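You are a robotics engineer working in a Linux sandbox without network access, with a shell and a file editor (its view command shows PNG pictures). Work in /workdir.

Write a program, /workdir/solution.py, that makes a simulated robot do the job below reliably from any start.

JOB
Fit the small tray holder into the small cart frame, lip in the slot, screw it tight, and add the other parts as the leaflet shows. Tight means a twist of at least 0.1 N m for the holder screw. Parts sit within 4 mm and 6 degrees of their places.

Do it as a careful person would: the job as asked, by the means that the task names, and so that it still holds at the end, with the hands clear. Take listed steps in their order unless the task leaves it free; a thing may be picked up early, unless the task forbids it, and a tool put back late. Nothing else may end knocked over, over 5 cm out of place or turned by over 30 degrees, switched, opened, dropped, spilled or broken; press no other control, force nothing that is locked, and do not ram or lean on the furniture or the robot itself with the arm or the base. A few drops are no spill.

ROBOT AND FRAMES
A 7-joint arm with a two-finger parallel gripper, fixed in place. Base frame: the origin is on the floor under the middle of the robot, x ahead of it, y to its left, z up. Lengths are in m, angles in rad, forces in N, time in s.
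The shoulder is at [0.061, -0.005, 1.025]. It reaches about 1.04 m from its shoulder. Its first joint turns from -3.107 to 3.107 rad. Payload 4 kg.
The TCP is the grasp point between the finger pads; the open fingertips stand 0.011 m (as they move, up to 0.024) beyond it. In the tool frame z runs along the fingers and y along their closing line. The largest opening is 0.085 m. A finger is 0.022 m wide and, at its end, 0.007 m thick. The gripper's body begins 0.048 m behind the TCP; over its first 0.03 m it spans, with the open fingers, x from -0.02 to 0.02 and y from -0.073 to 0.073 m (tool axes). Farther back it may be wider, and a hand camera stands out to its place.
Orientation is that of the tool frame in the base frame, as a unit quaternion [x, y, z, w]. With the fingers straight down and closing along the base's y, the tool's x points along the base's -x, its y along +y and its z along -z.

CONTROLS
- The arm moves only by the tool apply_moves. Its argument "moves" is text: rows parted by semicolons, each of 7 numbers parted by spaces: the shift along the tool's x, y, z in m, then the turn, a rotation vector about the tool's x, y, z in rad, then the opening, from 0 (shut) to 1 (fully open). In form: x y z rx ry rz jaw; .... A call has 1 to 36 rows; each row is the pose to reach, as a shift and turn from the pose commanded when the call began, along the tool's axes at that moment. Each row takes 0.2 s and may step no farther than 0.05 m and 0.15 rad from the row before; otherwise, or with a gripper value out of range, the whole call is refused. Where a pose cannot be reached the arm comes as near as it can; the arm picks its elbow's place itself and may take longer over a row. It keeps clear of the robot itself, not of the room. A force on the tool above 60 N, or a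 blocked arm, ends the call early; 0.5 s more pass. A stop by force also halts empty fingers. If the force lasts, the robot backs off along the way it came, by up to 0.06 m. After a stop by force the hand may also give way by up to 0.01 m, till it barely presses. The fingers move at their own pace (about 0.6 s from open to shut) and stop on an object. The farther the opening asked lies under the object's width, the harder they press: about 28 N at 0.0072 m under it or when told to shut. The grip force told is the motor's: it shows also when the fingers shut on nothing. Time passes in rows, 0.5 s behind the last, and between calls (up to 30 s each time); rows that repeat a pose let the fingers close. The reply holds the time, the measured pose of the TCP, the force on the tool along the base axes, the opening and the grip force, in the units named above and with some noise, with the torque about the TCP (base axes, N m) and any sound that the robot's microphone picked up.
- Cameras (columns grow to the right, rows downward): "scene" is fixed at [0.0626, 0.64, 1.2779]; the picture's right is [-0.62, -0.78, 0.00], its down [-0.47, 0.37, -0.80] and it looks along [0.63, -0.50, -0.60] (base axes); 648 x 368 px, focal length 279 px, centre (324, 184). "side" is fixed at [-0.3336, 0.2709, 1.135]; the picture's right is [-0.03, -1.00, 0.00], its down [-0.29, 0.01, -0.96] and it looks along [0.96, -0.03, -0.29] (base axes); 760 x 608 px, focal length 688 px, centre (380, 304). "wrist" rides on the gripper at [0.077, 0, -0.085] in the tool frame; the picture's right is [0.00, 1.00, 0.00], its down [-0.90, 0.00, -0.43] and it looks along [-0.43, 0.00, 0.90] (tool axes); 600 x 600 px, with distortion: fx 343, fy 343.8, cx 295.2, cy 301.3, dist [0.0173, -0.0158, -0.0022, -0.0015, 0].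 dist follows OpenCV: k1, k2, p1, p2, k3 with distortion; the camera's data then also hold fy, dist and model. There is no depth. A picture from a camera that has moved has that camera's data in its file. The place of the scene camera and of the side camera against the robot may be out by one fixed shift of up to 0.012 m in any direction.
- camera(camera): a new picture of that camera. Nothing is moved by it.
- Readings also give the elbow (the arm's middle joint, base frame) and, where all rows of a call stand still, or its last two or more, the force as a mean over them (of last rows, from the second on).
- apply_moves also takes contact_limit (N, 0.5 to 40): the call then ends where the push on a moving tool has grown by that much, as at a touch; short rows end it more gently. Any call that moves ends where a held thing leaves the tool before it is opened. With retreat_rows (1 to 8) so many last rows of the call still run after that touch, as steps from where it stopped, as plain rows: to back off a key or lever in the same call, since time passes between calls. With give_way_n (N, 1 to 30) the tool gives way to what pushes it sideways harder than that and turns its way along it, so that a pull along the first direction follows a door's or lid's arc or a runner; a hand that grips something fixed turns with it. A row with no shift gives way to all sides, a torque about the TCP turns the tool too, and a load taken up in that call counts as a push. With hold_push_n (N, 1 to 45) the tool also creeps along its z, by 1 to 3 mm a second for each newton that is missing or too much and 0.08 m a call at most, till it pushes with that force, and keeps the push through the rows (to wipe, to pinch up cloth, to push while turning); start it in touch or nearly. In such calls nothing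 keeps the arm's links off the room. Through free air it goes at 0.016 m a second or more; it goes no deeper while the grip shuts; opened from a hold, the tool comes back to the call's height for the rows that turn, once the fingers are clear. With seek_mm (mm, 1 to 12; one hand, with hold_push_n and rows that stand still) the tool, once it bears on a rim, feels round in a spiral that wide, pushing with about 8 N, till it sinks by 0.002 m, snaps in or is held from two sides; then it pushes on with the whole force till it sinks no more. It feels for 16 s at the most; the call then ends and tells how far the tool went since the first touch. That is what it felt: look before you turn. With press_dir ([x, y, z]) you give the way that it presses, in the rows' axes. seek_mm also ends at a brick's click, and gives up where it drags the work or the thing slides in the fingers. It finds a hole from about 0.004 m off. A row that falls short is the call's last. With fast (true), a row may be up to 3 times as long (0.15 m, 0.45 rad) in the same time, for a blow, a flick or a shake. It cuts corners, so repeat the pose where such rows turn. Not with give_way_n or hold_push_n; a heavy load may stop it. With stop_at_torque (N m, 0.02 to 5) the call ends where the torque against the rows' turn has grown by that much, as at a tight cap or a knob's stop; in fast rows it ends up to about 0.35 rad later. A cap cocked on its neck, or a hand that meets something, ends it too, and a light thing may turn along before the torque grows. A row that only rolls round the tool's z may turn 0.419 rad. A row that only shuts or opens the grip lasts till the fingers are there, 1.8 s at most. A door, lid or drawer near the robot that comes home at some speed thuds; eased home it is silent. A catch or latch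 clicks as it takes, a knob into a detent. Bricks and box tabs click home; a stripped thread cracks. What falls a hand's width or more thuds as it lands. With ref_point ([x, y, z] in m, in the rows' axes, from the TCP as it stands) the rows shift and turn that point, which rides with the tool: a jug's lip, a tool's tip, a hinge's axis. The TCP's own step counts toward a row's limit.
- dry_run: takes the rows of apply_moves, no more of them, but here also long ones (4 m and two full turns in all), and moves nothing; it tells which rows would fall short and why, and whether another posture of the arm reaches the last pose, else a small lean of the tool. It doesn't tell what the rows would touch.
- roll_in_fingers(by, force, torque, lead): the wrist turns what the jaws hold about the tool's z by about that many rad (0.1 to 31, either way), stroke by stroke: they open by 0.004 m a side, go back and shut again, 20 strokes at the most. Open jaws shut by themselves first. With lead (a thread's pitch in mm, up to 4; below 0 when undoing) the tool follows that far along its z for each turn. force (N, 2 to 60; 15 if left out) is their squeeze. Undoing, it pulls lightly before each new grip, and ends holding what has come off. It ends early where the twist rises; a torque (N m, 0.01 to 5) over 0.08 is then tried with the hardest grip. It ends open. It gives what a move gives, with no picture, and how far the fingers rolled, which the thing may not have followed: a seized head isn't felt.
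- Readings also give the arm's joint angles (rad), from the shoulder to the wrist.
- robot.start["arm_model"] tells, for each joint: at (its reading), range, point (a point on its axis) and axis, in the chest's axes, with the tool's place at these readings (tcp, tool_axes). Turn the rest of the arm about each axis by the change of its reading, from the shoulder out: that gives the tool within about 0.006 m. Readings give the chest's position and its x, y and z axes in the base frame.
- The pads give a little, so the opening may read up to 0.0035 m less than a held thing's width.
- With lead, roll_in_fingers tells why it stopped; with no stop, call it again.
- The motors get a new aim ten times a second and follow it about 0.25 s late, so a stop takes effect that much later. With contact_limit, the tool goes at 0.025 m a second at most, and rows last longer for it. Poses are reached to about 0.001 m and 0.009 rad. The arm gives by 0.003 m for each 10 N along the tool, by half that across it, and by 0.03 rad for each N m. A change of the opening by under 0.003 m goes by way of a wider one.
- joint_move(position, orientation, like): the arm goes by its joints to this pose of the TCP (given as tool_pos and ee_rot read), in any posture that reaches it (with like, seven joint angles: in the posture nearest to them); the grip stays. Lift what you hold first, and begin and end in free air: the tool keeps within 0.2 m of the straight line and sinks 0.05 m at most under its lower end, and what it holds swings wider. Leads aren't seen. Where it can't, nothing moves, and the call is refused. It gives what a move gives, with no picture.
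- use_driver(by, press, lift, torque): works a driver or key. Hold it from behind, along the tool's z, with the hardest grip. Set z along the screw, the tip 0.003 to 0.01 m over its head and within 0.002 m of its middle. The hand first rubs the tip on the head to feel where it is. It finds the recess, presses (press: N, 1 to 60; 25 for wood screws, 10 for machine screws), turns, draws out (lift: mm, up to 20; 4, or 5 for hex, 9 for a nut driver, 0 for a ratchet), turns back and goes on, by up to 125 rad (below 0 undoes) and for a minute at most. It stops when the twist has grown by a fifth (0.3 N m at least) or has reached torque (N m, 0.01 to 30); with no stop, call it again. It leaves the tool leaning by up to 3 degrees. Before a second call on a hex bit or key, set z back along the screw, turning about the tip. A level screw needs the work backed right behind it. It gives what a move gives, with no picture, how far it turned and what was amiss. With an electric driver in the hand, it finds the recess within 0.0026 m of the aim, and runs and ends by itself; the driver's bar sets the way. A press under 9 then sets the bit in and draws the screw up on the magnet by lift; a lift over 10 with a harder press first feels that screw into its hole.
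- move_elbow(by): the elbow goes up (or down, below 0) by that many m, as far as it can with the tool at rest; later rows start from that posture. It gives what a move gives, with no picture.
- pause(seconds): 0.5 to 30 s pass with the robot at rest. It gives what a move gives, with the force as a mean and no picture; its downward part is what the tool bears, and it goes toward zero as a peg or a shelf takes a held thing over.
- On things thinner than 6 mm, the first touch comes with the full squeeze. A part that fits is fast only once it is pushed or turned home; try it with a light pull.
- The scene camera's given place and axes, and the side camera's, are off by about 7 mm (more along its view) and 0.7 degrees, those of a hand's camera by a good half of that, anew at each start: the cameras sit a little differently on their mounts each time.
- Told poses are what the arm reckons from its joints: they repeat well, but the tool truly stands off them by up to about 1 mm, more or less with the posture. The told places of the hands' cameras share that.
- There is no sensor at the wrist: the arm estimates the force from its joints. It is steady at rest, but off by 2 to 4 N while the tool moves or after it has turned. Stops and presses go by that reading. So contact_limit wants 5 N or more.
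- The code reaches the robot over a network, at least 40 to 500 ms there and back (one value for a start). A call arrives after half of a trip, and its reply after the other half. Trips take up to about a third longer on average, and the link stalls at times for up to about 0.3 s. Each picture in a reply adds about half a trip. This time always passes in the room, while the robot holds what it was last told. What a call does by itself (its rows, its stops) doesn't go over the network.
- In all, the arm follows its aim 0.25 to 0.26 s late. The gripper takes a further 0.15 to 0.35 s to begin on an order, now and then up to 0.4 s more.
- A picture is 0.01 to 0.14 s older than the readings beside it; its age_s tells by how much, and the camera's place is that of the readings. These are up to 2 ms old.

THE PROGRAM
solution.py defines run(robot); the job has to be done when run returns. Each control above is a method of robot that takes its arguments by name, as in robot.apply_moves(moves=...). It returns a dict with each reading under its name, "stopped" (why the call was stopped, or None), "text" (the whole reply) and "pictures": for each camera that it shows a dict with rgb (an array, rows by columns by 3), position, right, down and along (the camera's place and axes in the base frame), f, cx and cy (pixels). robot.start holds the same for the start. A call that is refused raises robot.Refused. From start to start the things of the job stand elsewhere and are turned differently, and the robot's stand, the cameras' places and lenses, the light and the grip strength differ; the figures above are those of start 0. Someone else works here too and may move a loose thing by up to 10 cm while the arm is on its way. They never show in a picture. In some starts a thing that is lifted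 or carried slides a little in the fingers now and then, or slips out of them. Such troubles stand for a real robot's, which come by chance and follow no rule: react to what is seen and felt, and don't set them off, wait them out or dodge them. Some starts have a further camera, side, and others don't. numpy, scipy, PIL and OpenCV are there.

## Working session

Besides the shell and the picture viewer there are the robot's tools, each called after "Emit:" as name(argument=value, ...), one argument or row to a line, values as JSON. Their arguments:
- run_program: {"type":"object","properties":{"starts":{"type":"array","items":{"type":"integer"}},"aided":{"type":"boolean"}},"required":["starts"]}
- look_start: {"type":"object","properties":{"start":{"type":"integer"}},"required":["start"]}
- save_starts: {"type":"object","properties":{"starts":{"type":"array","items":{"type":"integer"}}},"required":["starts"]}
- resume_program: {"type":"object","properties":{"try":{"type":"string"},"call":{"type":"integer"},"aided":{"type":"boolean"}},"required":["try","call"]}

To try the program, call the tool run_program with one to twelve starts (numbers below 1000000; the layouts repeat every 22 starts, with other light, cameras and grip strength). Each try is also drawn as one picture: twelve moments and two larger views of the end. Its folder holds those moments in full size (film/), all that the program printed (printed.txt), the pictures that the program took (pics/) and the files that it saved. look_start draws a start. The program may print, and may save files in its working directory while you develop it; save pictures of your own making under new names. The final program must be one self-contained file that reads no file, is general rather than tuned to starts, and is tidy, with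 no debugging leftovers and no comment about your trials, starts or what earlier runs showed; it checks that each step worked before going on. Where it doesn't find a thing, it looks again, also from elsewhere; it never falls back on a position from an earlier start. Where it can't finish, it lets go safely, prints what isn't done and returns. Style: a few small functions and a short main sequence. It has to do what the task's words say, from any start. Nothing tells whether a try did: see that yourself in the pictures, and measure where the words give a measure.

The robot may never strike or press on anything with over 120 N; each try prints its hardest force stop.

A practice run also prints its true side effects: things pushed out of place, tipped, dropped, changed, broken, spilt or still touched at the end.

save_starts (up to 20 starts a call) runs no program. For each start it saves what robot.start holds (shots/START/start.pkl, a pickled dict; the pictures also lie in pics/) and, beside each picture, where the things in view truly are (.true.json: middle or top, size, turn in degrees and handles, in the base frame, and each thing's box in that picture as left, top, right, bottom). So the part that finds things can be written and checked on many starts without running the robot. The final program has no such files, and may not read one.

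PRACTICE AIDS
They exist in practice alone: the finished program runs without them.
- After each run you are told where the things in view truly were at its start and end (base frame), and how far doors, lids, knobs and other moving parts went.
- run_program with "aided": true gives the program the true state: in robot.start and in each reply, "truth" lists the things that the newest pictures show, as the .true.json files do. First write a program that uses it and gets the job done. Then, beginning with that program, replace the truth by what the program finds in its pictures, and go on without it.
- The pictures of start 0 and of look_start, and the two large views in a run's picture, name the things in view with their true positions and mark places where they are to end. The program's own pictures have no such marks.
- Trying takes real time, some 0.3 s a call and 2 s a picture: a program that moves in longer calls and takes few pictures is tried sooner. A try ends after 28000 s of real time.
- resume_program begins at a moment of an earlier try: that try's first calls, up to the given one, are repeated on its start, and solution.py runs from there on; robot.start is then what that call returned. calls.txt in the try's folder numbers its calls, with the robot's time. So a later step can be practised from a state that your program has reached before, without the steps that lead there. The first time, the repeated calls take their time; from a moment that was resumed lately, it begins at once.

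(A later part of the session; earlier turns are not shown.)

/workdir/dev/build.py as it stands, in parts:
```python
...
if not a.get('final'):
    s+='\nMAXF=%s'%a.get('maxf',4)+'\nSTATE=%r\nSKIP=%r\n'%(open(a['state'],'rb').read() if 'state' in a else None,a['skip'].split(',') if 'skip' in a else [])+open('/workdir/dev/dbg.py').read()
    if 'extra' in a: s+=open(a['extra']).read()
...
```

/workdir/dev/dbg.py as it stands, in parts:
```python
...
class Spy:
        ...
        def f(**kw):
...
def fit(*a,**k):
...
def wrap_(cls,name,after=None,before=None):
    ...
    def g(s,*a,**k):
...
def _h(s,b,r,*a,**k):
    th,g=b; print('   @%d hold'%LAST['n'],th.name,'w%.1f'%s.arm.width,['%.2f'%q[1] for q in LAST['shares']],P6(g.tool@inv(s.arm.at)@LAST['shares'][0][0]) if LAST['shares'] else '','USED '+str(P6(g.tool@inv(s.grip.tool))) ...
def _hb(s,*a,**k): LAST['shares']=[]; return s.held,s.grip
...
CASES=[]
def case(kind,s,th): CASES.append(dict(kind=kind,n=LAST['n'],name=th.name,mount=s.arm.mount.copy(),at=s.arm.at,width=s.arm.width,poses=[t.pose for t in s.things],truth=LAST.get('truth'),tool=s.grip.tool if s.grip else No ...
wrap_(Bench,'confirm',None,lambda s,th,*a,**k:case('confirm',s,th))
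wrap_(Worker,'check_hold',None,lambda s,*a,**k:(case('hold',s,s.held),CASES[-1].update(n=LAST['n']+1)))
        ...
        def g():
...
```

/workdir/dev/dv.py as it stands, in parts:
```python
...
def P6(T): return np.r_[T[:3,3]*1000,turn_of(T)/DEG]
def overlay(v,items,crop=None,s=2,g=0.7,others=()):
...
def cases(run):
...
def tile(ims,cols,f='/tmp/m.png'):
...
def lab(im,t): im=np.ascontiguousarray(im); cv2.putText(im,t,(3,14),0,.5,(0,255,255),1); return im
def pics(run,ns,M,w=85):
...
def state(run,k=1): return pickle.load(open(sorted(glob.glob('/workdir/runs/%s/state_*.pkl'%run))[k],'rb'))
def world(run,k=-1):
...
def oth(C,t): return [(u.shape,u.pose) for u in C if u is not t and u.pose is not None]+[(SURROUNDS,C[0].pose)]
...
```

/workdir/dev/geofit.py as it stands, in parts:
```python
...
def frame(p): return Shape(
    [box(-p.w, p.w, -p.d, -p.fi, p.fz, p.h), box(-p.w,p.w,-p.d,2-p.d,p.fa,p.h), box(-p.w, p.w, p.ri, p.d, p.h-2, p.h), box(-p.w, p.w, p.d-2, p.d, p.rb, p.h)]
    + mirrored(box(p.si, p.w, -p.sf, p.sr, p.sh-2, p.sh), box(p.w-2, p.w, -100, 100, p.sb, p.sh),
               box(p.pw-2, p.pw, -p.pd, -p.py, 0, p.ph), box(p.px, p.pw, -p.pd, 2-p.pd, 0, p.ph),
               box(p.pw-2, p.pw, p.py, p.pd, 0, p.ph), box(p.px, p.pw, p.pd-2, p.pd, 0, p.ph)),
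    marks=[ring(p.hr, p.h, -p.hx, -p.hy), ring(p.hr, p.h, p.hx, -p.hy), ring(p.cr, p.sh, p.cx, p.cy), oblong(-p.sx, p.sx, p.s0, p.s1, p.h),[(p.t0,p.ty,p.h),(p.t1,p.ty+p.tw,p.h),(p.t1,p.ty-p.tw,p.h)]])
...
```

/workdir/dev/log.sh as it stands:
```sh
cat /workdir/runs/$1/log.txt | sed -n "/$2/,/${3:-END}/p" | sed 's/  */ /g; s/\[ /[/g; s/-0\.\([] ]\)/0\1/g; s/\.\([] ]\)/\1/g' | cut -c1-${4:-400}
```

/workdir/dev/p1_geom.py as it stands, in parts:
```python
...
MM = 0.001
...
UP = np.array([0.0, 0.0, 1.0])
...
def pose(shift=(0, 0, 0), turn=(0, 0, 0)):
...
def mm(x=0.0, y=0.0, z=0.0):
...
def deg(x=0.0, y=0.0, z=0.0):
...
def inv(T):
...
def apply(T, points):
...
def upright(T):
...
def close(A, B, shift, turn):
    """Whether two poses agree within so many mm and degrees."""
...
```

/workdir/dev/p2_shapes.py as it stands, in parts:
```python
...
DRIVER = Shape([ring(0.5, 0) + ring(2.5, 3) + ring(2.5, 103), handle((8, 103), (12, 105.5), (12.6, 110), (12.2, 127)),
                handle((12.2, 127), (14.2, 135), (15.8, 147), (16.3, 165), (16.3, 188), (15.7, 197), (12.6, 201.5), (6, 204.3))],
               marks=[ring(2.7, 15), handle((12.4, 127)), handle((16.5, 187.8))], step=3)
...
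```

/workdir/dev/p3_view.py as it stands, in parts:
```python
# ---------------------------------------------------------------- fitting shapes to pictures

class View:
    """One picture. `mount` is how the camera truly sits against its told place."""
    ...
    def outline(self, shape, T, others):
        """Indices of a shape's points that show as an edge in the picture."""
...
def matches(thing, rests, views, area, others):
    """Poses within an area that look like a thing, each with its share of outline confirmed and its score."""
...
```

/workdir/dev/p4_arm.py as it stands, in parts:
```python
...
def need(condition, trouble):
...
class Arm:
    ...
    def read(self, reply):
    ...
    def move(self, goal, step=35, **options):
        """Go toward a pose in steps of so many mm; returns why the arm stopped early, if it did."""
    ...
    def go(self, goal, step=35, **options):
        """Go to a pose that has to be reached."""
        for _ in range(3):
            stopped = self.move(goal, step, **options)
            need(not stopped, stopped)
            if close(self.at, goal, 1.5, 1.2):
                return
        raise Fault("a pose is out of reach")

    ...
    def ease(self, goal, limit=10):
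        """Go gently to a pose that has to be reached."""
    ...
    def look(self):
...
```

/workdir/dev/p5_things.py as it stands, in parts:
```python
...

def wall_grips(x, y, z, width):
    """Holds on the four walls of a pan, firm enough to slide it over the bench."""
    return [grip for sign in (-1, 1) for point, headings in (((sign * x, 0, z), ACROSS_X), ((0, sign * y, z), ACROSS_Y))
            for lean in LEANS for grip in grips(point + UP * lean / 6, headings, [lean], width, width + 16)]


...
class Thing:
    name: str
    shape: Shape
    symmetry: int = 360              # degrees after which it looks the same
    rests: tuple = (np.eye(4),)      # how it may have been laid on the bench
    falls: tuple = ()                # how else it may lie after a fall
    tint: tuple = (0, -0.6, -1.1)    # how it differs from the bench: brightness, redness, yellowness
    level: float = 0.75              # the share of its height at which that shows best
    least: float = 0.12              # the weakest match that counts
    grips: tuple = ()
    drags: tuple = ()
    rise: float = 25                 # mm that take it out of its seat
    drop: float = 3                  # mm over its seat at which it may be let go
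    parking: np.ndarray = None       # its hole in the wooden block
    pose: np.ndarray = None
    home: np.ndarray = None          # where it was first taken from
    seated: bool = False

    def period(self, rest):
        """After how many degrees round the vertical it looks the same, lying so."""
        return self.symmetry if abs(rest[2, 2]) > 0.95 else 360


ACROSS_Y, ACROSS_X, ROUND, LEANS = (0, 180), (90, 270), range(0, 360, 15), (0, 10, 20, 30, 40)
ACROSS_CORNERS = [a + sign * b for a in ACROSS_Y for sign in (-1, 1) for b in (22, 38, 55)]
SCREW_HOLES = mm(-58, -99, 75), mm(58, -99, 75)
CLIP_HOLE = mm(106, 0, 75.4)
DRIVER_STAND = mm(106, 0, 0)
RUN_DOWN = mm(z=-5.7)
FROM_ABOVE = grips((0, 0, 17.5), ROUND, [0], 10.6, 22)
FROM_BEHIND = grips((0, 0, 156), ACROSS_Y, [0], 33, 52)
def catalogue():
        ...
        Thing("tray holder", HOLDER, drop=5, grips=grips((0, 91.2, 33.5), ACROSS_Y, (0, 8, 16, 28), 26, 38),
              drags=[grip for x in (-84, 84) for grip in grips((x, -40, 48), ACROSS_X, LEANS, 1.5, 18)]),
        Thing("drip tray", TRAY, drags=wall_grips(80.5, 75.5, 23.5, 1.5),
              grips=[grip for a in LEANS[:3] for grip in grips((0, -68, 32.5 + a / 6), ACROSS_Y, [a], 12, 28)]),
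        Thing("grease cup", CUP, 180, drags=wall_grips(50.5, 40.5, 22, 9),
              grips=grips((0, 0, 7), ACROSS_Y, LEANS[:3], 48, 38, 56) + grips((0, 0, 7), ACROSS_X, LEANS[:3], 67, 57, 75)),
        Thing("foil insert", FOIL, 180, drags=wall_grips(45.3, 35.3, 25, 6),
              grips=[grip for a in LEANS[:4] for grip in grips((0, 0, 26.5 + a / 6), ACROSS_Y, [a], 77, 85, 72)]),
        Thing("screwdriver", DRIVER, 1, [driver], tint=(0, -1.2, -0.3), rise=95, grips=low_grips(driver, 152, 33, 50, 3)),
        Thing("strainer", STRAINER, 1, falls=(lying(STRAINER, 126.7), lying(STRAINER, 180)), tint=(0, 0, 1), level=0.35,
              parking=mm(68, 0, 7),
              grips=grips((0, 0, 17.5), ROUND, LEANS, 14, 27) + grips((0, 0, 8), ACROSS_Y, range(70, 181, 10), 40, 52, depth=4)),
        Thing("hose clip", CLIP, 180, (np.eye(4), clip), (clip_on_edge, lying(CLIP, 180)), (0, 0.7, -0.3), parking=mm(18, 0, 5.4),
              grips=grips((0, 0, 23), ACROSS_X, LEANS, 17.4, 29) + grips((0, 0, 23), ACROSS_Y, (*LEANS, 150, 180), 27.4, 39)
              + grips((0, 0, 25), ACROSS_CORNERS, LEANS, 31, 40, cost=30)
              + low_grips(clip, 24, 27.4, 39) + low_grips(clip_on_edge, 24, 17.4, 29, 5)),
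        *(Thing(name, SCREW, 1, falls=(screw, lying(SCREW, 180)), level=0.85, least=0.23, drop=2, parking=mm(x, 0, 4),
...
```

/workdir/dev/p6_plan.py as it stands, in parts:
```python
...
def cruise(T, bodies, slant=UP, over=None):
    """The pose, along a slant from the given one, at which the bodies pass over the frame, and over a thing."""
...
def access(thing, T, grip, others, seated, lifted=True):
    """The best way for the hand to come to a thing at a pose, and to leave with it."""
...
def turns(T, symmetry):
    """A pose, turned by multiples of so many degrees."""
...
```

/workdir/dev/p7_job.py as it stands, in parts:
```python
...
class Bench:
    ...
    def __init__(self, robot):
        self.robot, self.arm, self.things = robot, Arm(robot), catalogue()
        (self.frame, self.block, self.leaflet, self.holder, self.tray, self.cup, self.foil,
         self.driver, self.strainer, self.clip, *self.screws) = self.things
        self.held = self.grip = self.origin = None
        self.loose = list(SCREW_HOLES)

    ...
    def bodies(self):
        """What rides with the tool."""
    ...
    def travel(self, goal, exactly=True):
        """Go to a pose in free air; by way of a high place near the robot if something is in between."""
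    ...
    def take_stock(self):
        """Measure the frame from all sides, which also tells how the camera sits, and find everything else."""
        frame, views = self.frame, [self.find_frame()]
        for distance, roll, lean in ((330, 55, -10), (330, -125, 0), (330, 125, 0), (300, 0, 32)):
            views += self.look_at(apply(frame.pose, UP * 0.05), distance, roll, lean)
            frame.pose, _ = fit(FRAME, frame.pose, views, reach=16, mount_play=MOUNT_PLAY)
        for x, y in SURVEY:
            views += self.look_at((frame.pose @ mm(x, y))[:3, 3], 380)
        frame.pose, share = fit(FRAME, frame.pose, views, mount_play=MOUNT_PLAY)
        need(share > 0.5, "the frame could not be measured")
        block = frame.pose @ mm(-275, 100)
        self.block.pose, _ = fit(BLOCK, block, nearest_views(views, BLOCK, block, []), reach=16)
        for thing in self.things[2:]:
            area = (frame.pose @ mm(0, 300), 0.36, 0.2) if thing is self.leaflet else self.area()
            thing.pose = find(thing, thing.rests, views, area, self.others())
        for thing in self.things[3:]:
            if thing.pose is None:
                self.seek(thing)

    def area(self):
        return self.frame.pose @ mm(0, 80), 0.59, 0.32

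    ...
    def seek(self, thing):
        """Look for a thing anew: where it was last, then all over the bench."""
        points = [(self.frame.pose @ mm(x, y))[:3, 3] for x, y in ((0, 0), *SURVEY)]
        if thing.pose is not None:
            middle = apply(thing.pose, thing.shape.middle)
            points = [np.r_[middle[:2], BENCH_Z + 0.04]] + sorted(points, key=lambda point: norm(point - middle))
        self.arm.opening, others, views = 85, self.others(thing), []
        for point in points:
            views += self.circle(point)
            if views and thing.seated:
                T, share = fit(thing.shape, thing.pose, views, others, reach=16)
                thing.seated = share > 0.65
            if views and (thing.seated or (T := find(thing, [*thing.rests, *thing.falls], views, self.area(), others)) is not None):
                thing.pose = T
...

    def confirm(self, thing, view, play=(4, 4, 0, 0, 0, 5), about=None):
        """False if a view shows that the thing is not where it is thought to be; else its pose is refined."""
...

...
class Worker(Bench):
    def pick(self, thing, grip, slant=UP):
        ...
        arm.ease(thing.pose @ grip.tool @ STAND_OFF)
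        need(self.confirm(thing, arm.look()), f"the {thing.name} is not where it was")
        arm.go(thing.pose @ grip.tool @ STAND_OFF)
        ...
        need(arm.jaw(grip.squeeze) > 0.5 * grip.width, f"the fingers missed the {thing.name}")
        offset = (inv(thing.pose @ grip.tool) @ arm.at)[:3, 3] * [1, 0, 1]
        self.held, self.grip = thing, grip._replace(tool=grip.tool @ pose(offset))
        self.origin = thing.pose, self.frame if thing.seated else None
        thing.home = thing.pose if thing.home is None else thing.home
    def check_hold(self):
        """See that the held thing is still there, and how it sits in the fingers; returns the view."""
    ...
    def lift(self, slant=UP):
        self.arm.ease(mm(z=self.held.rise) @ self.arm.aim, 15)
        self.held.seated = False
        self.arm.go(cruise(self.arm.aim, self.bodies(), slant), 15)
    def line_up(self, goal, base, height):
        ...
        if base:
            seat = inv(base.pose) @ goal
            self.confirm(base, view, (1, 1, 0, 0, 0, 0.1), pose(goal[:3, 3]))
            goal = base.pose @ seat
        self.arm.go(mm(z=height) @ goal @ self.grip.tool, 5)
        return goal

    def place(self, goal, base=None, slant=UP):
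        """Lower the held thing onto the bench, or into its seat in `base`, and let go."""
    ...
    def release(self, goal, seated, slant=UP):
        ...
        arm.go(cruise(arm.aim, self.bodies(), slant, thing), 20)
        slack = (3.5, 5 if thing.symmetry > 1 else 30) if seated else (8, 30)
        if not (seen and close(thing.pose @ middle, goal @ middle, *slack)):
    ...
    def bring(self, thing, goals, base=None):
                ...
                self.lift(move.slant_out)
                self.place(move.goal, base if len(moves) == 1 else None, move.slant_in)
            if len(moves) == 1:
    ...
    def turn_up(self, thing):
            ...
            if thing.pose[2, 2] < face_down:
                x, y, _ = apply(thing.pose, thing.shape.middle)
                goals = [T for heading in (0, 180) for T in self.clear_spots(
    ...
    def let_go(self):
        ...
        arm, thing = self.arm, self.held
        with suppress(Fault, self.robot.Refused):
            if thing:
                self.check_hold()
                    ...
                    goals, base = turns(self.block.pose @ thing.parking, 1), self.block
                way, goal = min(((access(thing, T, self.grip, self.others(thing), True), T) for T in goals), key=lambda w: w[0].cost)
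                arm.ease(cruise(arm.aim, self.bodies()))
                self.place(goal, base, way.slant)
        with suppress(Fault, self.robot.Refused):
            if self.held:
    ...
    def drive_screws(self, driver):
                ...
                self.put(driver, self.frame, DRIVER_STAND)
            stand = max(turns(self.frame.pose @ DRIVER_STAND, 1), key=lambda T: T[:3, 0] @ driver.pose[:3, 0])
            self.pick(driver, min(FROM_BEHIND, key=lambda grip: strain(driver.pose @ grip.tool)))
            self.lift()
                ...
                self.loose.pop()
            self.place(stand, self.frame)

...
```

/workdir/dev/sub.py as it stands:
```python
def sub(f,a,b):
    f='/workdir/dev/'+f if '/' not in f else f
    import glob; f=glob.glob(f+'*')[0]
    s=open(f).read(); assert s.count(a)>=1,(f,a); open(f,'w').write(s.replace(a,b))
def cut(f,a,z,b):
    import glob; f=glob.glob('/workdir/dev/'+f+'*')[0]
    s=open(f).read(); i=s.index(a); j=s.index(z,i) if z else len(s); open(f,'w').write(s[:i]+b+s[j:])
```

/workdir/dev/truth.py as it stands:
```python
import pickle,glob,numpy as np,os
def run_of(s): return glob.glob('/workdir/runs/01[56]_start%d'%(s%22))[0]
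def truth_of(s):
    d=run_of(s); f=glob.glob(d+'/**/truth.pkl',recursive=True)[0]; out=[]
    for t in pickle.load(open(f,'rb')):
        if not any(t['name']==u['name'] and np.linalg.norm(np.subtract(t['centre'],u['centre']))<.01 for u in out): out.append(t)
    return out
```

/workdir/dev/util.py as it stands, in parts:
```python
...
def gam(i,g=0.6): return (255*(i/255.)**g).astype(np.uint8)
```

Emit:
run_program(
  starts=[1,2,3,4,5,6,7,8],
  aided=true,
)

```text
start 1: the program ran to its end; ended at 1208 s after 316 calls; force stops 0; side effects: none; picture: runs/044_start1/film.png
truly, at the start (base frame, m): small tray holder middle [0.482, 0.229, 0.769], turned 92.0 degrees; grease cup middle [0.456, -0.266, 0.755], turned 25.0 degrees; foil insert middle [0.507, -0.518, 0.756], turned 20.0 degrees; small drip tray middle [0.725, -0.398, 0.763], turned -104.0 degrees; drain strainer middle [0.675, 0.372, 0.754], turned -57.0 degrees; holder screw middle [0.511, 0.08, 0.751], turned 129.0 degrees; holder screw middle [0.631, 0.014, 0.751], turned -120.0 degrees; hose clip middle [0.652, -0.021, 0.757], turned -89.0 degrees
truly, at the end (base frame, m): small tray holder middle [0.577, -0.056, 0.816], turned -90.0 degrees; grease cup middle [0.456, -0.266, 0.755], turned 25.0 degrees; foil insert middle [0.507, -0.518, 0.756], turned 20.0 degrees; small drip tray middle [0.725, -0.398, 0.763], turned -104.0 degrees; drain strainer middle [0.675, 0.372, 0.754], turned -57.0 degrees; holder screw middle [0.48, 0.002, 0.82], turned 39.0 degrees; hose clip middle [0.679, 0.2, 0.762], turned -60.0 degrees; cross screwdriver middle [0.577, -0.169, 0.842], turned -21.0 degrees
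END calls 316 ['@217 the screwdriver does not sit as it should', '@314 the screwdriver is not to be seen']

start 2: the program ran to its end; ended at 1172 s after 376 calls; force stops 0; side effects: none; picture: runs/044_start2/film.png
truly, at the start (base frame, m): small tray holder middle [0.331, 0.285, 0.769], turned -41.0 degrees; grease cup middle [0.521, 0.148, 0.755], turned 139.0 degrees; foil insert middle [0.802, -0.247, 0.756], turned -121.0 degrees; small drip tray middle [0.779, -0.035, 0.763], turned -48.0 degrees; drain strainer middle [0.655, 0.148, 0.754], turned 74.0 degrees; holder screw middle [0.506, 0.255, 0.751], turned 135.0 degrees; holder screw middle [0.514, 0.289, 0.751], turned -80.0 degrees; hose clip middle [0.417, 0.392, 0.749], turned 66.0 degrees
truly, at the end (base frame, m): small tray holder middle [0.589, 0.156, 0.816], turned -45.0 degrees; grease cup middle [0.482, 0.573, 0.755], turned 139.0 degrees; foil insert middle [0.802, -0.247, 0.756], turned -121.0 degrees; small drip tray middle [0.779, -0.035, 0.763], turned -48.0 degrees; drain strainer middle [0.516, 0.374, 0.761], turned 107.0 degrees; holder screw middle [0.48, 0.128, 0.82], turned -139.0 degrees; holder screw middle [0.562, 0.046, 0.82], turned -61.0 degrees; hose clip middle [0.417, 0.392, 0.749], turned 66.0 degrees
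END calls 376 ['@93 the tray holder is not where it was', '@272 the screwdriver does not sit as it should', '@375 the screwdriver is not to be seen']

start 3: the program ran to its end; ended at 969 s after 256 calls; force stops 0; side effects: none; picture: runs/044_start3/film.png
truly, at the start (base frame, m): small tray holder middle [0.48, -0.155, 0.769], turned -130.0 degrees; grease cup middle [0.086, -0.446, 0.755], turned 150.0 degrees; foil insert middle [-0.016, -0.617, 0.756], turned 131.0 degrees; small drip tray middle [0.224, -0.612, 0.763], turned 139.0 degrees; drain strainer middle [0.224, -0.287, 0.754], turned 119.0 degrees; holder screw middle [0.418, -0.379, 0.751], turned 159.0 degrees; holder screw middle [0.804, -0.347, 0.751], turned 142.0 degrees; hose clip middle [0.326, -0.354, 0.757], turned 76.0 degrees
truly, at the end (base frame, m): small tray holder middle [0.333, -0.412, 0.816], turned -135.0 degrees; grease cup middle [0.086, -0.446, 0.755], turned 150.0 degrees; foil insert middle [-0.016, -0.617, 0.756], turned 131.0 degrees; small drip tray middle [0.224, -0.612, 0.763], turned 139.0 degrees; drain strainer middle [0.224, -0.287, 0.754], turned 119.0 degrees; holder screw middle [0.223, -0.385, 0.82], turned 35.0 degrees; holder screw middle [0.305, -0.303, 0.82], turned 104.0 degrees; hose clip middle [0.587, -0.302, 0.762], turned 102.0 degrees; cross screwdriver middle [0.263, -0.487, 0.842], turned -28.0 degrees; grease catcher leaflet middle [0.561, -0.602, 0.873], turned -128.0 degrees
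END calls 256 ['@226 the screwdriver does not sit as it should', '@235 the screwdriver is not where it was', '@246 the screwdriver is not where it was', '@256 the screwdriver is not where it was', 'CRASH']

start 4: the program ran to its end; ended at 539 s after 164 calls; force stops 0; side effects: none; picture: runs/044_start4/film.png
truly, at the start (base frame, m): small tray holder middle [0.573, 0.07, 0.769], turned -89.0 degrees; grease cup middle [0.461, -0.251, 0.755], turned -79.0 degrees; foil insert middle [0.519, -0.562, 0.756], turned -109.0 degrees; small drip tray middle [0.699, -0.527, 0.763], turned -87.0 degrees; drain strainer middle [0.478, -0.063, 0.754], turned -55.0 degrees; holder screw middle [0.794, -0.074, 0.751], turned 134.0 degrees; holder screw middle [0.707, 0.203, 0.751], turned 43.0 degrees; hose clip middle [0.577, -0.222, 0.757], turned -122.0 degrees; cross screwdriver middle [0.528, 0.242, 0.755], turned 2.0 degrees
truly, at the end (base frame, m): small tray holder middle [0.573, 0.07, 0.769], turned -89.0 degrees; grease cup middle [0.461, -0.251, 0.755], turned -79.0 degrees; foil insert middle [0.519, -0.562, 0.756], turned -109.0 degrees; small drip tray middle [0.699, -0.527, 0.763], turned -87.0 degrees; drain strainer middle [0.478, -0.063, 0.754], turned -55.0 degrees; holder screw middle [0.794, -0.074, 0.751], turned 134.0 degrees; holder screw middle [0.707, 0.203, 0.751], turned 43.0 degrees; hose clip middle [0.729, 0.051, 0.762], turned -85.0 degrees
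END calls 164 ['@57 the hose clip does not sit as it should', '@163 the hose clip is not to be seen']

start 5: the program ran to its end; ended at 1023 s after 320 calls; force stops 0; side effects: none; picture: runs/044_start5/film.png
truly, at the start (base frame, m): small tray holder middle [0.482, 0.101, 0.769], turned -166.0 degrees; grease cup middle [0.396, -0.292, 0.755], turned 109.0 degrees; foil insert middle [0.439, -0.527, 0.756], turned -156.0 degrees; small drip tray middle [0.638, -0.425, 0.763], turned -134.0 degrees; drain strainer middle [0.744, -0.053, 0.754], turned 73.0 degrees; holder screw middle [0.575, -0.224, 0.751], turned 175.0 degrees; hose clip middle [0.733, -0.171, 0.757], turned 101.0 degrees
truly, at the end (base frame, m): small tray holder middle [0.577, -0.157, 0.816], turned -90.0 degrees; grease cup middle [0.396, -0.292, 0.755], turned 109.0 degrees; foil insert middle [0.439, -0.527, 0.756], turned -156.0 degrees; small drip tray middle [0.638, -0.425, 0.763], turned -134.0 degrees; drain strainer middle [0.744, -0.053, 0.754], turned 73.0 degrees; holder screw middle [0.48, -0.214, 0.82], turned -73.0 degrees; holder screw middle [0.48, -0.098, 0.82], turned 57.0 degrees; hose clip middle [0.733, -0.171, 0.757], turned 101.0 degrees
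END calls 320 ['@217 the screwdriver does not sit as it should', '@318 the screwdriver is not to be seen']

start 6: the program ran to its end; ended at 983 s after 274 calls; force stops 0; side effects: none; picture: runs/044_start6/film.png
truly, at the start (base frame, m): small tray holder middle [0.446, 0.131, 0.769], turned -93.0 degrees; grease cup middle [0.512, -0.182, 0.755], turned 147.0 degrees; foil insert middle [0.394, -0.623, 0.756], turned -63.0 degrees; small drip tray middle [0.58, -0.512, 0.763], turned 9.0 degrees; drain strainer middle [0.719, 0.171, 0.754], turned -150.0 degrees; holder screw middle [0.721, 0.243, 0.751], turned -109.0 degrees; hose clip middle [0.678, -0.012, 0.757], turned 158.0 degrees; cross screwdriver middle [0.487, 0.283, 0.755], turned 7.0 degrees
truly, at the end (base frame, m): small tray holder middle [0.527, -0.156, 0.816], turned -90.0 degrees; grease cup middle [0.382, -0.476, 0.755], turned -153.0 degrees; foil insert middle [0.394, -0.623, 0.756], turned -63.0 degrees; small drip tray middle [0.58, -0.512, 0.763], turned 9.0 degrees; drain strainer middle [0.719, 0.171, 0.754], turned -150.0 degrees; holder screw middle [0.43, -0.214, 0.82], turned -171.0 degrees; hose clip middle [0.678, -0.012, 0.757], turned 158.0 degrees
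END calls 274 ['@180 stopped in row 7: the held thing left the tool; the commande', '@181 the screwdriver left the fingers', '@272 the screwdriver is not to be seen']

start 7: the program ran to its end; ended at 1165 s after 349 calls; force stops 0; side effects: none; picture: runs/044_start7/film.png
truly, at the start (base frame, m): small tray holder middle [0.337, -0.144, 0.769], turned -87.0 degrees; grease cup middle [0.303, -0.65, 0.755], turned 65.0 degrees; foil insert middle [0.304, -0.828, 0.756], turned 102.0 degrees; small drip tray middle [0.532, -0.684, 0.763], turned 55.0 degrees; drain strainer middle [0.393, -0.465, 0.754], turned 7.0 degrees; holder screw middle [0.513, -0.405, 0.751], turned 123.0 degrees; holder screw middle [0.604, 0.032, 0.751], turned -74.0 degrees; hose clip middle [0.358, -0.361, 0.757], turned -158.0 degrees
truly, at the end (base frame, m): small tray holder middle [0.427, -0.407, 0.816], turned -90.0 degrees; grease cup middle [0.303, -0.65, 0.755], turned 65.0 degrees; foil insert middle [0.304, -0.828, 0.756], turned 102.0 degrees; small drip tray middle [0.532, -0.684, 0.763], turned 55.0 degrees; drain strainer middle [0.529, -0.199, 0.761], turned 91.0 degrees; holder screw middle [0.33, -0.464, 0.82], turned -138.0 degrees; hose clip middle [0.529, -0.15, 0.762], turned 60.0 degrees
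END calls 349 ['@63 the fingers missed the strainer', '@240 the screwdriver does not sit as it should', '@347 the screwdriver is not to be seen']

start 8: the program ran to its end; ended at 1094 s after 333 calls; force stops 0; side effects: none; picture: runs/044_start8/film.png
truly, at the start (base frame, m): small tray holder middle [0.126, 0.472, 0.769], turned 70.0 degrees; grease cup middle [0.339, 0.337, 0.755], turned 150.0 degrees; foil insert middle [0.447, 0.098, 0.756], turned -152.0 degrees; small drip tray middle [0.627, 0.177, 0.763], turned 117.0 degrees; drain strainer middle [0.207, 0.787, 0.754], turned -117.0 degrees; holder screw middle [0.395, 0.423, 0.751], turned 65.0 degrees; holder screw middle [0.351, 0.447, 0.751], turned 25.0 degrees; hose clip middle [0.318, 0.666, 0.749], turned 73.0 degrees; grease catcher leaflet middle [0.604, 0.586, 0.873], turned -51.0 degrees
truly, at the end (base frame, m): small tray holder middle [0.377, 0.368, 0.816], turned -45.0 degrees; grease cup middle [0.697, -0.02, 0.755], turned 90.0 degrees; foil insert middle [0.447, 0.098, 0.756], turned -152.0 degrees; small drip tray middle [0.627, 0.177, 0.763], turned 117.0 degrees; drain strainer middle [0.207, 0.787, 0.754], turned -117.0 degrees; holder screw middle [0.35, 0.258, 0.82], turned 68.0 degrees; holder screw middle [0.268, 0.34, 0.82], turned -59.0 degrees; hose clip middle [0.318, 0.666, 0.749], turned 73.0 degrees; cross screwdriver middle [0.455, 0.293, 0.842], turned 2.0 degrees
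END calls 333 ['@231 the screwdriver does not sit as it should', '@331 the screwdriver is not to be seen']
```

```bash
cd /workdir; cat > dev/f.sh <<'E'
# context of faults: f.sh RUN_start [before] [after]
cat /workdir/runs/$1/log.txt | grep -v "move_elbow" | grep -B${2:-3} -A${3:-2} FAULT | sed 's/  */ /g; s/\[ /[/g; s/-0\.\([] ]\)/0\1/g; s/\.\([] ]\)/\1/g' | cut -c1-${4:-190}
E
for s in 1 3 4 6 7; do echo "-- $s"; sh dev/f.sh 044_start$s 3 2 | head -16; done
```

```text
-- 1
 @210 confirm frame 0.88 moved [-0.2 0 0 0 0 0 ] [0 0 0] y0 t0.0 
 release at [105 1.9 0.4] y180 t0.3
 @216 confirm screwdriver 0.41 moved [-6.8 3.3 0 0 0 -11.3] [106 0 0] y180 t0.0 TRUE d[6.6 -1.9 -0.1] t89
 @217 FAULT the screwdriver does not sit as it should
 match screwdriver [78.3 83.2 4.7] y-88 t86.7 0.41/0.14 alt 0.35/0.14
 match screwdriver [240.9 -142.9 4.7] y178 t86.7 0.14/0.12 alt 0.11/0.13
--
 match screwdriver [-29.3 -32.2 4.7] y-4 t86.7 0.24/0.08 alt 0.23/0.08
 match screwdriver [-29.3 -32.2 4.7] y-4 t86.7 0.24/0.08 alt 0.23/0.08
 match screwdriver [-29.3 -32.2 4.7] y-4 t86.7 0.24/0.08 alt 0.23/0.08
 @314 FAULT the screwdriver is not to be seen
 @314 SEEK screwdriver [106 0 0] y180 t0.0
Stopped: the screwdriver is not to be seen Not done: tighten the screws, put the screwdriver back, hang in the cup, lay in the foil insert, lay on the drip tray, put in the strainer, push in
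-- 3
 @219 confirm frame 0.94 moved [-0.2 -0.1 0 0 0 0 ] [0 0 0] y0 t0.0 
 release at [104.8 0.8 0.1] y-60 t0.4
 @225 confirm screwdriver 0.66 moved [2.3 -3.7 0 0 0 0.7] [103.9 -3.8 0 ] y-59 t0.0 TRUE d[-1.1 5.2 -0.1] t86
 @226 FAULT the screwdriver does not sit as it should
 @232 SEEK screwdriver [104 -3.1 0 ] y-53 t0.0
 @232 pick screwdriver [104 -3.1 0 ] y-53 t0.0 roll/lean [60 0 0] w 33
 @235 confirm screwdriver 0.51 moved [0.5 -0.4 0 0 0 1.6] [104 -3.1 0 ] y-53 t0.0 TRUE d[-1.2 4.4 -0.1] t86
 @235 FAULT the screwdriver is not where it was
 w 51.9 f 0.1
 @243 SEEK screwdriver [104 -3.2 0 ] y-52 t0.0
 @243 pick screwdriver [104 -3.2 0 ] y-52 t0.0 roll/lean [60 0 0] w 33
 @246 confirm screwdriver 0.50 moved [0.2 -0.5 0 0 0 1.5] [104 -3.2 0 ] y-52 t0.0 TRUE d[-1.2 4.6 -0.1] t86
 @246 FAULT the screwdriver is not where it was
 w 51.9 f 0.0
 @253 SEEK screwdriver [103.8 -3.3 0 ] y-54 t0.0
 @253 pick screwdriver [103.8 -3.3 0 ] y-54 t0.0 roll/lean [58 0 0] w 33
-- 4
 @51 confirm block 0.99 moved [-0.2 -0.4 0 0 0 0 ] [-275.3 100 0 ] y-0 t0.0 
 release at [-257.7 100.2 5.2] y150 t0.0
 @56 confirm hose clip 0.45 moved [4.6 1.9 0 0 0 10.4] [-257.3 100 5.4] y150 t0.0 TRUE d[0 -0.3 -0.6] t0
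 @57 FAULT the hose clip does not sit as it should
 match hose clip [231.1 127 8.7] y9 t90.0 0.57/0.01 alt 0.38/0.02
 match hose clip [230.9 146.4 8.7] y-3 t90.0 0.47/0.01 alt 0.35/0.02
--
 match hose clip [-272.3 117.3 0 ] y89 t0.0 0.48/0.08 alt 0.46/0.08
 match hose clip [-272.3 117.3 0 ] y89 t0.0 0.48/0.08 alt 0.46/0.08
 match hose clip [-272.3 117.3 0 ] y89 t0.0 0.48/0.08 alt 0.46/0.08
 @163 FAULT the hose clip is not to be seen
 @163 SEEK hose clip [-257.3 100 5.4] y150 t0.0
Stopped: the hose clip is not to be seen Not done: clear the frame, fit the holder, put in the first screw, put in the second screw, tighten the screws, put the screwdriver back, hang in the
-- 6
 w 33.2 f 29.9
 @179 place [106 0 0] y-60 t0.0 roll/lean [58 0 -27]
 @180 apply_moves [-461.5 -100.9 303.8] [0.7, 0.2, 1.2] 0.0 {'stopped': 'stopped in row 7: the held thing left the tool; the commande', 'heard': 'thud'}
 @180 FAULT stopped in row 7: the held thing left the tool; the commanded pose is now the measured one
 @181 FAULT the screwdriver left the fingers
 @181 hold screwdriver w0.0 ['0.11', '0.11', '0.06', '0.09'] [-0.5 0.3 -1.9 0.3 0.2 -0.1] USED [0 0 0 0 0 0] TRUE d[-110.8 120.3 -275.6] t0
 match screwdriver [-449.1 90.3 4.7] y-168 t86.7 0.38/0.14 alt 0.30/0.14
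--
 match screwdriver [-422.7 99.9 4.7] y-169 t86.7 0.39/0.22 alt 0.30/0.24
 match screwdriver [-422.7 99.9 4.7] y-169 t86.7 0.39/0.22 alt 0.30/0.24
 match screwdriver [-422.7 99.9 4.7] y-169 t86.7 0.39/0.22 alt 0.30/0.24
 @272 FAULT the screwdriver is not to be seen
 @272 SEEK screwdriver [-395.7 48.4 284.5] y-114 t86.6
Stopped: the screwdriver is not to be seen Not done: tighten the screws, put the screwdriver back, hang in the cup, lay in the foil insert, lay on the drip tray, put in the strainer, push in
-- 7
 @56 confirm first screw 0.94 moved [-0.6 -1.1 0 0 0 0.4] [-303.3 98.2 4 ] y0 t0.0 TRUE d[0.5 1.2 0 ] t0
 @57 pick strainer [57.8 -35.5 0 ] y5 t0.0 roll/lean [-62 0 20] w 14
 @60 confirm strainer 0.91 moved [0.4 -0.9 0 0 0 -0.1] [58.2 -36.3 0 ] y5 t0.0 TRUE d[1.1 0.8 0 ] t0
 @63 FAULT the fingers missed the strainer
 w 0.0 f 20.4
 match strainer [44.5 -85 0 ] y4 t0.0 0.96/0.49 alt 0.68/0.37
--
 @233 confirm frame 0.95 moved [0.1 0.2 0 0 0 -0.1] [0 0 0] y-0 t0.0 
 release at [107.1 0.7 0.1] y60 t0.5
 @239 confirm screwdriver 0.55 moved [2.4 4.8 0 0 0 -9.5] [103.1 4.5 0 ] y50 t0.0 TRUE d[0.8 -4.9 -0.1] t85
 @240 FAULT the screwdriver does not sit as it should
 match screwdriver [132.9 -92.4 4.7] y82 t86.7 0.13/0.14 alt 0.12/0.13
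 match screwdriver [158.8 51.8 4.7] y-103 t86.7 0.13/0.24 alt 0.12/0.24
--
 match screwdriver [129.5 -125.4 4.7] y105 t86.7 0.32/0.12 alt 0.27/0.13
 match screwdriver [129.5 -125.4 4.7] y105 t86.7 0.32/0.12 alt 0.27/0.13
```

```bash
cd /workdir && cat > /tmp/a.py <<'E'
exec(open('/workdir/dev/dv.py').read())
ims=[]
for r,ns,s in (('044_start4',(43,49,51,56),2.5),('044_start1',(216,),.6),('044_start7',(239,),.6),('044_start3',(235,),1.5)):
    for c in cases(r):
      if (c.n in ns or (r=='044_start4')) and ('clip' in c.name or 'driver' in c.name):
        v=c.view()
        ims.append(lab(overlay(v,[(c.shape,c.T)],crop=(360,360),s=s,others=c.others),'%s %d'%(r,c.n)))
M=state('044_start6')['mount']
for v in pics('044_start6',range(182,192),M)[:1]: ims.append(cv2.resize(gam(v.rgb,.7)[:,:,::-1],(360,360),interpolation=cv2.INTER_AREA))
tile(ims,4)
E
python /tmp/a.py; sh dev/log.sh 044_start4 "clear the" "FAULT" 170
```

```text
== clear the frame @39 t=81 cpu=25
 @39 pick hose clip [15.1 -52.3 0 ] y147 t0.0 roll/lean [25 0 0] w 31
 @42 confirm hose clip 0.70 moved [0 -0.2 0 0 0 -0.7] [15.2 -52.1 0 ] y146 t0.0 TRUE d[0.5 -0.1 -0.2] t0
 w 18.0 f 33.4
 @47 place [-257.1 100.4 5.4] y150 t0.0 roll/lean [0 0 0]
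 @49 hold hose clip w18.0 ['0.42', '0.37', '0.31', '0.36'] [0.5 0.4 -2.5 0.6 -0.5 -0.3] USED [0 0 0 0 0 0] TRUE d[0 0.6 0.2] t1
 @51 hold hose clip w18.0 ['0.35', '0.37', '0.46', '0.31'] [2.5 -0.3 0.9 -1.9 -2.3 -0.7] USED [0 0 0 0 0 0] TRUE d[0.5 0.4 0.5] t1
 @51 confirm block 0.99 moved [-0.2 -0.4 0 0 0 0 ] [-275.3 100 0 ] y-0 t0.0 
 release at [-257.7 100.2 5.2] y150 t0.0
 @56 confirm hose clip 0.45 moved [4.6 1.9 0 0 0 10.4] [-257.3 100 5.4] y150 t0.0 TRUE d[0 -0.3 -0.6] t0
 @57 FAULT the hose clip does not sit as it should
Stopped: the hose clip is not to be seen Not done: clear the frame, fit the holder, put in the first screw, put in the second screw, tighten the screws, put the screwdriv
END calls 164 cpu 122 ['@57 the hose clip does not sit as it should', '@163 the hose clip is not to be seen']
```

View /tmp/m.png

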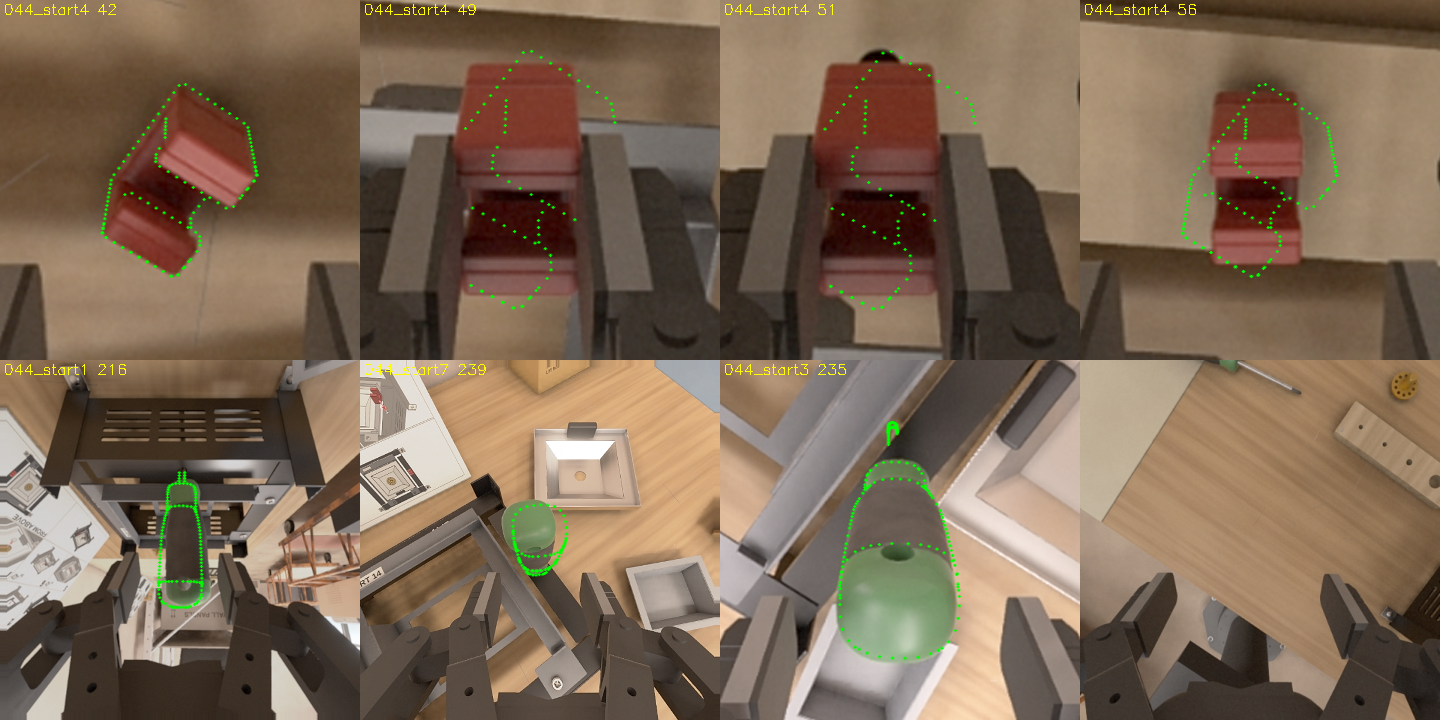

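```bash
cd /workdir && cat > /tmp/a.py <<'E'
exec(open('/workdir/dev/dv.py').read())
r='044_start6'; C=world(r); t=C[7]; F=C[0].pose; M=state(r)['mount']; V=pics(r,range(182,215),M); O=oth(C,t); print(len(V))
for T,s,sc in matches(t,t.rests,V,(F@mm(0,80),.59,.32),O): 
    if s>.3: print(P6(inv(F)@T).round(),round(s,2),round(sc,2))
tile([overlay(v,[(DRIVER,T)],s=.5) for v in V[:10]],5)
E
python /tmp/a.py
```

```text
9
[-405.  105.    5.  117.   12. -124.] 0.33 0.22
[-422.  100.    5.  118.   12. -125.] 0.41 0.22
```

View /tmp/m.png

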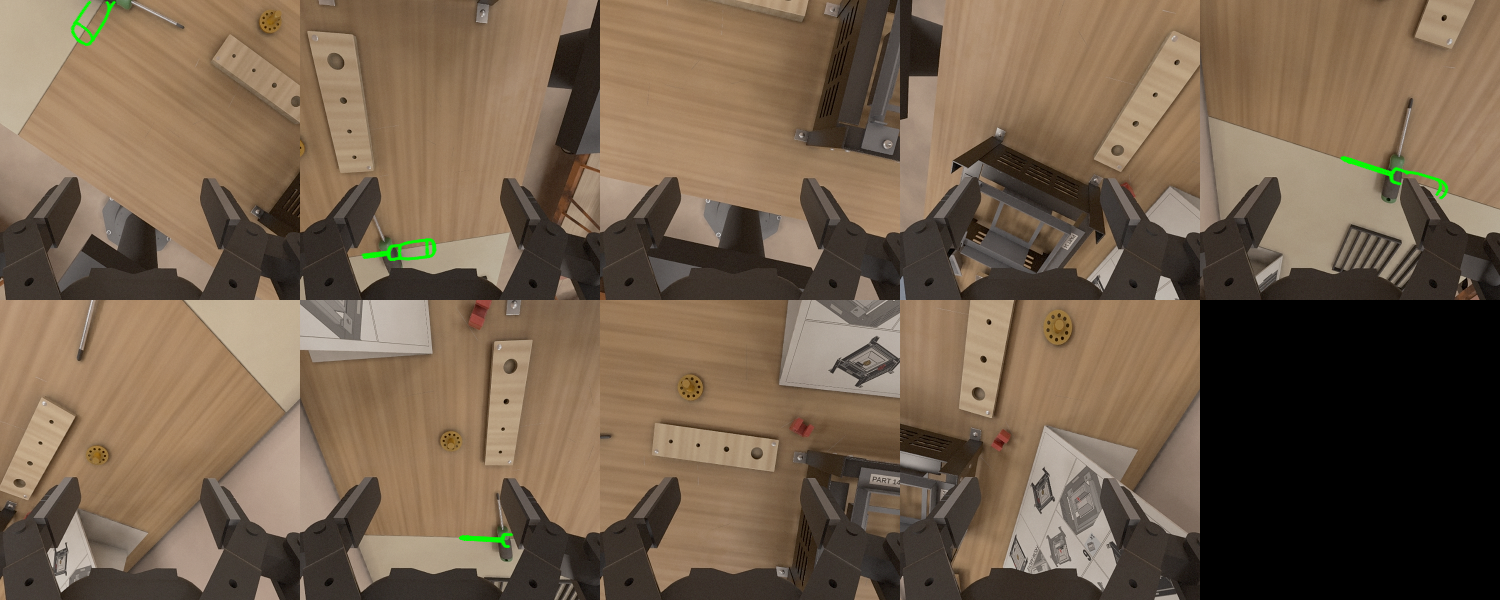

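```bash
cd /workdir && cat > /tmp/e.py <<'E'
exec(open('/workdir/dev/sub.py').read())
sub('p5_','''    parking: np.ndarray = None ''','''    wobble: float = 0                # degrees by which it may lean in its seat
    parking: np.ndarray = None ''')
sub('p5_','''        return self.symmetry if abs(rest[2, 2]) > 0.95 else 360
''','''        return self.symmetry if abs(rest[2, 2]) > 0.95 else 360

    def middle(self):
        return apply(self.pose, self.shape.middle)

    def refit(self, views, others):
        """Its pose as the views show it, if it has hardly moved, and the share of its outline that they confirm."""
        lean = self.wobble * self.seated
        return fit(self.shape, self.pose, views, others, (4, 4, 0, lean, lean, 5), pose(self.middle()), 24 if lean else 12)
''')
sub('p5_','tint=(0, -1.2, -0.3), rise=95,','tint=(-0.5, -1, -0.2), rise=95, wobble=3,\n             ')
cut('p7_','    def confirm(self','\n\n# ------','''    def confirm(self, thing):
        """Look at a thing: False if it is not where it is thought to be; else its pose is refined."""
        view, others = self.arm.look(), self.others(thing)
        if len(view.outline(thing.shape, thing.pose, others)) < 20:
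            return True
        T, share = thing.refit([view], others)
        if share > 0.52:
            thing.pose = T
        return share > 0.52
''')
sub('p7_','self.confirm(thing, arm.look())','self.confirm(thing)')
sub('p7_','''            seat = inv(base.pose) @ goal
            self.confirm(base, view, (1, 1, 0, 0, 0, 0.1), pose(goal[:3, 3]))
            goal = base.pose @ seat
''','''            T, share = fit(base.shape, base.pose, [view], self.others(base), (1, 1, 0, 0, 0, 0.1), pose(goal[:3, 3]), 12)
            if share > 0.52:
                goal, base.pose = T @ inv(base.pose) @ goal, T
''')
sub('p7_','''            middle = apply(thing.pose, thing.shape.middle)
            points =''','''            middle = thing.middle()
            points =''')
sub('p7_','fit(thing.shape, thing.pose, views, others, reach=16)','thing.refit(views, others)')
sub('p7_','self.arm.opening, others, views = 85, self.others(thing), []','self.arm.opening, others, views = 85, self.others(thing)[:-1], []')
sub('p7_','views, self.area(), others)','views, self.area(0.7), others)')
sub('p7_','else self.area()','else self.area(0.59)')
sub('p7_','''    def area(self):
        return self.frame.pose @ mm(0, 80), 0.59, 0.32''','''    def area(self, half_width):
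        return self.frame.pose @ mm(0, 80), half_width, 0.32''')
sub('p7_','x, y, _ = apply(thing.pose, thing.shape.middle)','x, y, _ = thing.middle()')
sub('p7_','''        offset = (inv(thing.pose @ grip.tool) @ arm.at)[:3, 3] * [1, 0, 1]
        self.held, self.grip = thing, grip._replace(tool=grip.tool @ pose(offset))
''','''        tool = grip.tool @ pose((inv(thing.pose @ grip.tool) @ arm.at)[:3, 3] * [1, 0, 1])
        if thing is self.clip and upright(thing.pose):
            tool = squared(thing.shape, tool, arm.width)
        self.held, self.planned, self.grip = thing, grip, grip._replace(tool=tool)
''')
sub('p5_','def wall_grips','''def squared(shape, tool, width):
    """A hold after the thing has turned about its own axis between the closing fingers, down to a width."""
    return deg(z=min(range(-60, 61), key=lambda a: abs(np.ptp(shape.points @ (deg(z=a) @ tool)[:3, 1]) / MM + 0.7 - width)
                     + abs(a) / 20)) @ tool


def wall_grips''')
sub('p7_','self.held = self.grip = self.origin = None','self.held = self.grip = self.planned = self.origin = None')
sub('p7_','''        self.arm.ease(mm(z=self.held.rise) @ self.arm.aim, 15)
''','''        out = self.held.pose[:3, 2] if self.held.seated else UP
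        self.arm.ease(pose(out * self.held.rise * MM) @ self.arm.aim, 15)
''')
cut('p7_','    def place(self','        for _ in range(3):\n            goal = self.line_up','''    def approach(self, goals, seated):
        """Take the held thing over the goal that best suits its hold; returns that goal and the slant to leave by."""
        thing = self.held
        for _ in range(3):
            ways = [(access(thing, T, self.planned, self.others(thing), seated), T) for T in goals]
            way, goal = min(ways, key=lambda pair: pair[0].cost)
            need(way.cost < np.inf, f"the {thing.name} cannot be put there as it is held")
            self.travel(cruise(mm(z=thing.rise) @ goal @ self.grip.tool, self.bodies(), way.slant))
            self.check_hold()
            if close(self.grip.tool, self.planned.tool, 6, 6):
                break
            self.planned = self.grip
        return goal, way.slant

    def place(self, goals, base=None):
        """Lower the held thing onto the bench, or into its seat in `base`, and let go."""
        arm, thing = self.arm, self.held
        goal, slant = self.approach(goals, base is not None)
''')
sub('p7_','''                self.place(move.goal, base if len(moves) == 1 else None, move.slant_in)''','''                self.place(*((goals, base) if len(moves) == 1 else ([move.goal], None)))''')
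cut('p7_','''                way, goal = min(((access(thing, T, self.grip''','        with suppress(Fault, self.robot.Refused):\n            if self.held:','''                arm.ease(cruise(arm.aim, self.bodies()))
                self.place(goals, base)
''')
sub('p7_','''            stand = max(turns(self.frame.pose @ DRIVER_STAND, 1), key=lambda T: T[:3, 0] @ driver.pose[:3, 0])
''','''            stand = max(turns(self.frame.pose @ DRIVER_STAND, 1), key=lambda T: T[:3, 0] @ driver.pose[:3, 0])
''')
sub('p7_','self.place(stand, self.frame)','self.place([stand], self.frame)')
sub('p7_','slack = (3.5, 5 if','slack = (3.5 + thing.wobble, 5 if')
sub('/workdir/dev/dbg.py',"wrap_(Bench,'confirm',None,lambda s,th,*a,**k:case('confirm',s,th))","wrap_(Bench,'confirm',None,lambda s,th,*a,**k:(case('confirm',s,th),CASES[-1].update(n=LAST['n']+1)))\nwrap_(Worker,'line_up',lambda s,b,r,goal,base,h:print('   base %.2f'%LAST['shares'][-1][1],P6(inv(goal)@r)[:2]) if base and r is not None else 0)")
sub('/workdir/dev/dbg.py',"P6(g.tool@inv(s.arm.at)@LAST['shares'][0][0]) if LAST['shares'] else '','USED '+str(P6(g.tool@inv(s.grip.tool))) if s.grip is not g else ''","P6(g.tool@inv(s.grip.tool))")
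E
python /tmp/e.py; sed -i 's/O=oth(C,t);/O=oth(C,t)[:-1];/; s/,.59,.32/,.7,.32/' /tmp/a.py; python /tmp/a.py; cat /tmp/sv.py
```

```text
9
[-450.   94.    5.  118.   11. -125.] 0.92 0.37
[-747.   24.    5.  -12.   86.   13.] 0.32 0.33
[-450.   94.    5.  118.   11. -125.] 0.92 0.31
[-663.   64.    5.   -9.   86.   10.] 0.38 0.31
[-439.   96.    5.  118.   11. -125.] 0.64 0.31
[-747.   35.    5.   -8.   86.    9.] 0.33 0.3
exec(open('/workdir/dev/dv.py').read())
CAL=pickle.load(open('dev/cal.pkl','rb'))
for s in map(int,sys.argv[1:]):
    F,M=CAL[s]; V=[vload(f,M) for f in wpics('024_start%d'%s)[3:]]; t0=time.time(); tr=truth_of(s); C=catalogue()
    F,sh=fit(FRAME,F,V,mount_play=(4,4,4,.5,.5,.5))
    B=F@mm(-275,100); B,s2=fit(BLOCK,B,nearest_views(V,BLOCK,B,[]),reach=16); print(s,'%.2f %.2f'%(sh,s2),end='')
    O=[(SURROUNDS,F),(FRAME,F),(BLOCK,B)]
    for k in C[2:]+C[-1:]:
        R=sorted(matches(k,V,(F@mm(0,80),.59,.32) if k.name!='leaflet' else (F@mm(0,300),.36,.2),O),key=lambda m:-m[1]*m[2]); T=R[0][0]; c=apply(T,k.shape.middle)
        key={'first screw':'r screw','second screw':'r screw','screwdriver':'driver'}.get(k.name,k.name)
        e=min([(np.array(t['centre'])-c)*1000 for t in tr if key in t['name']] or [np.zeros(3)],key=norm)
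        print(' %s %.0f %.2f/%.2f%s'%(k.name[-5:],norm(e[:2]),*R[0][1:],' L' if T[2,2]<.9 else ''),end=';'); O.append((k.shape,T))
    print(' %.0fs'%(time.time()-t0))
```

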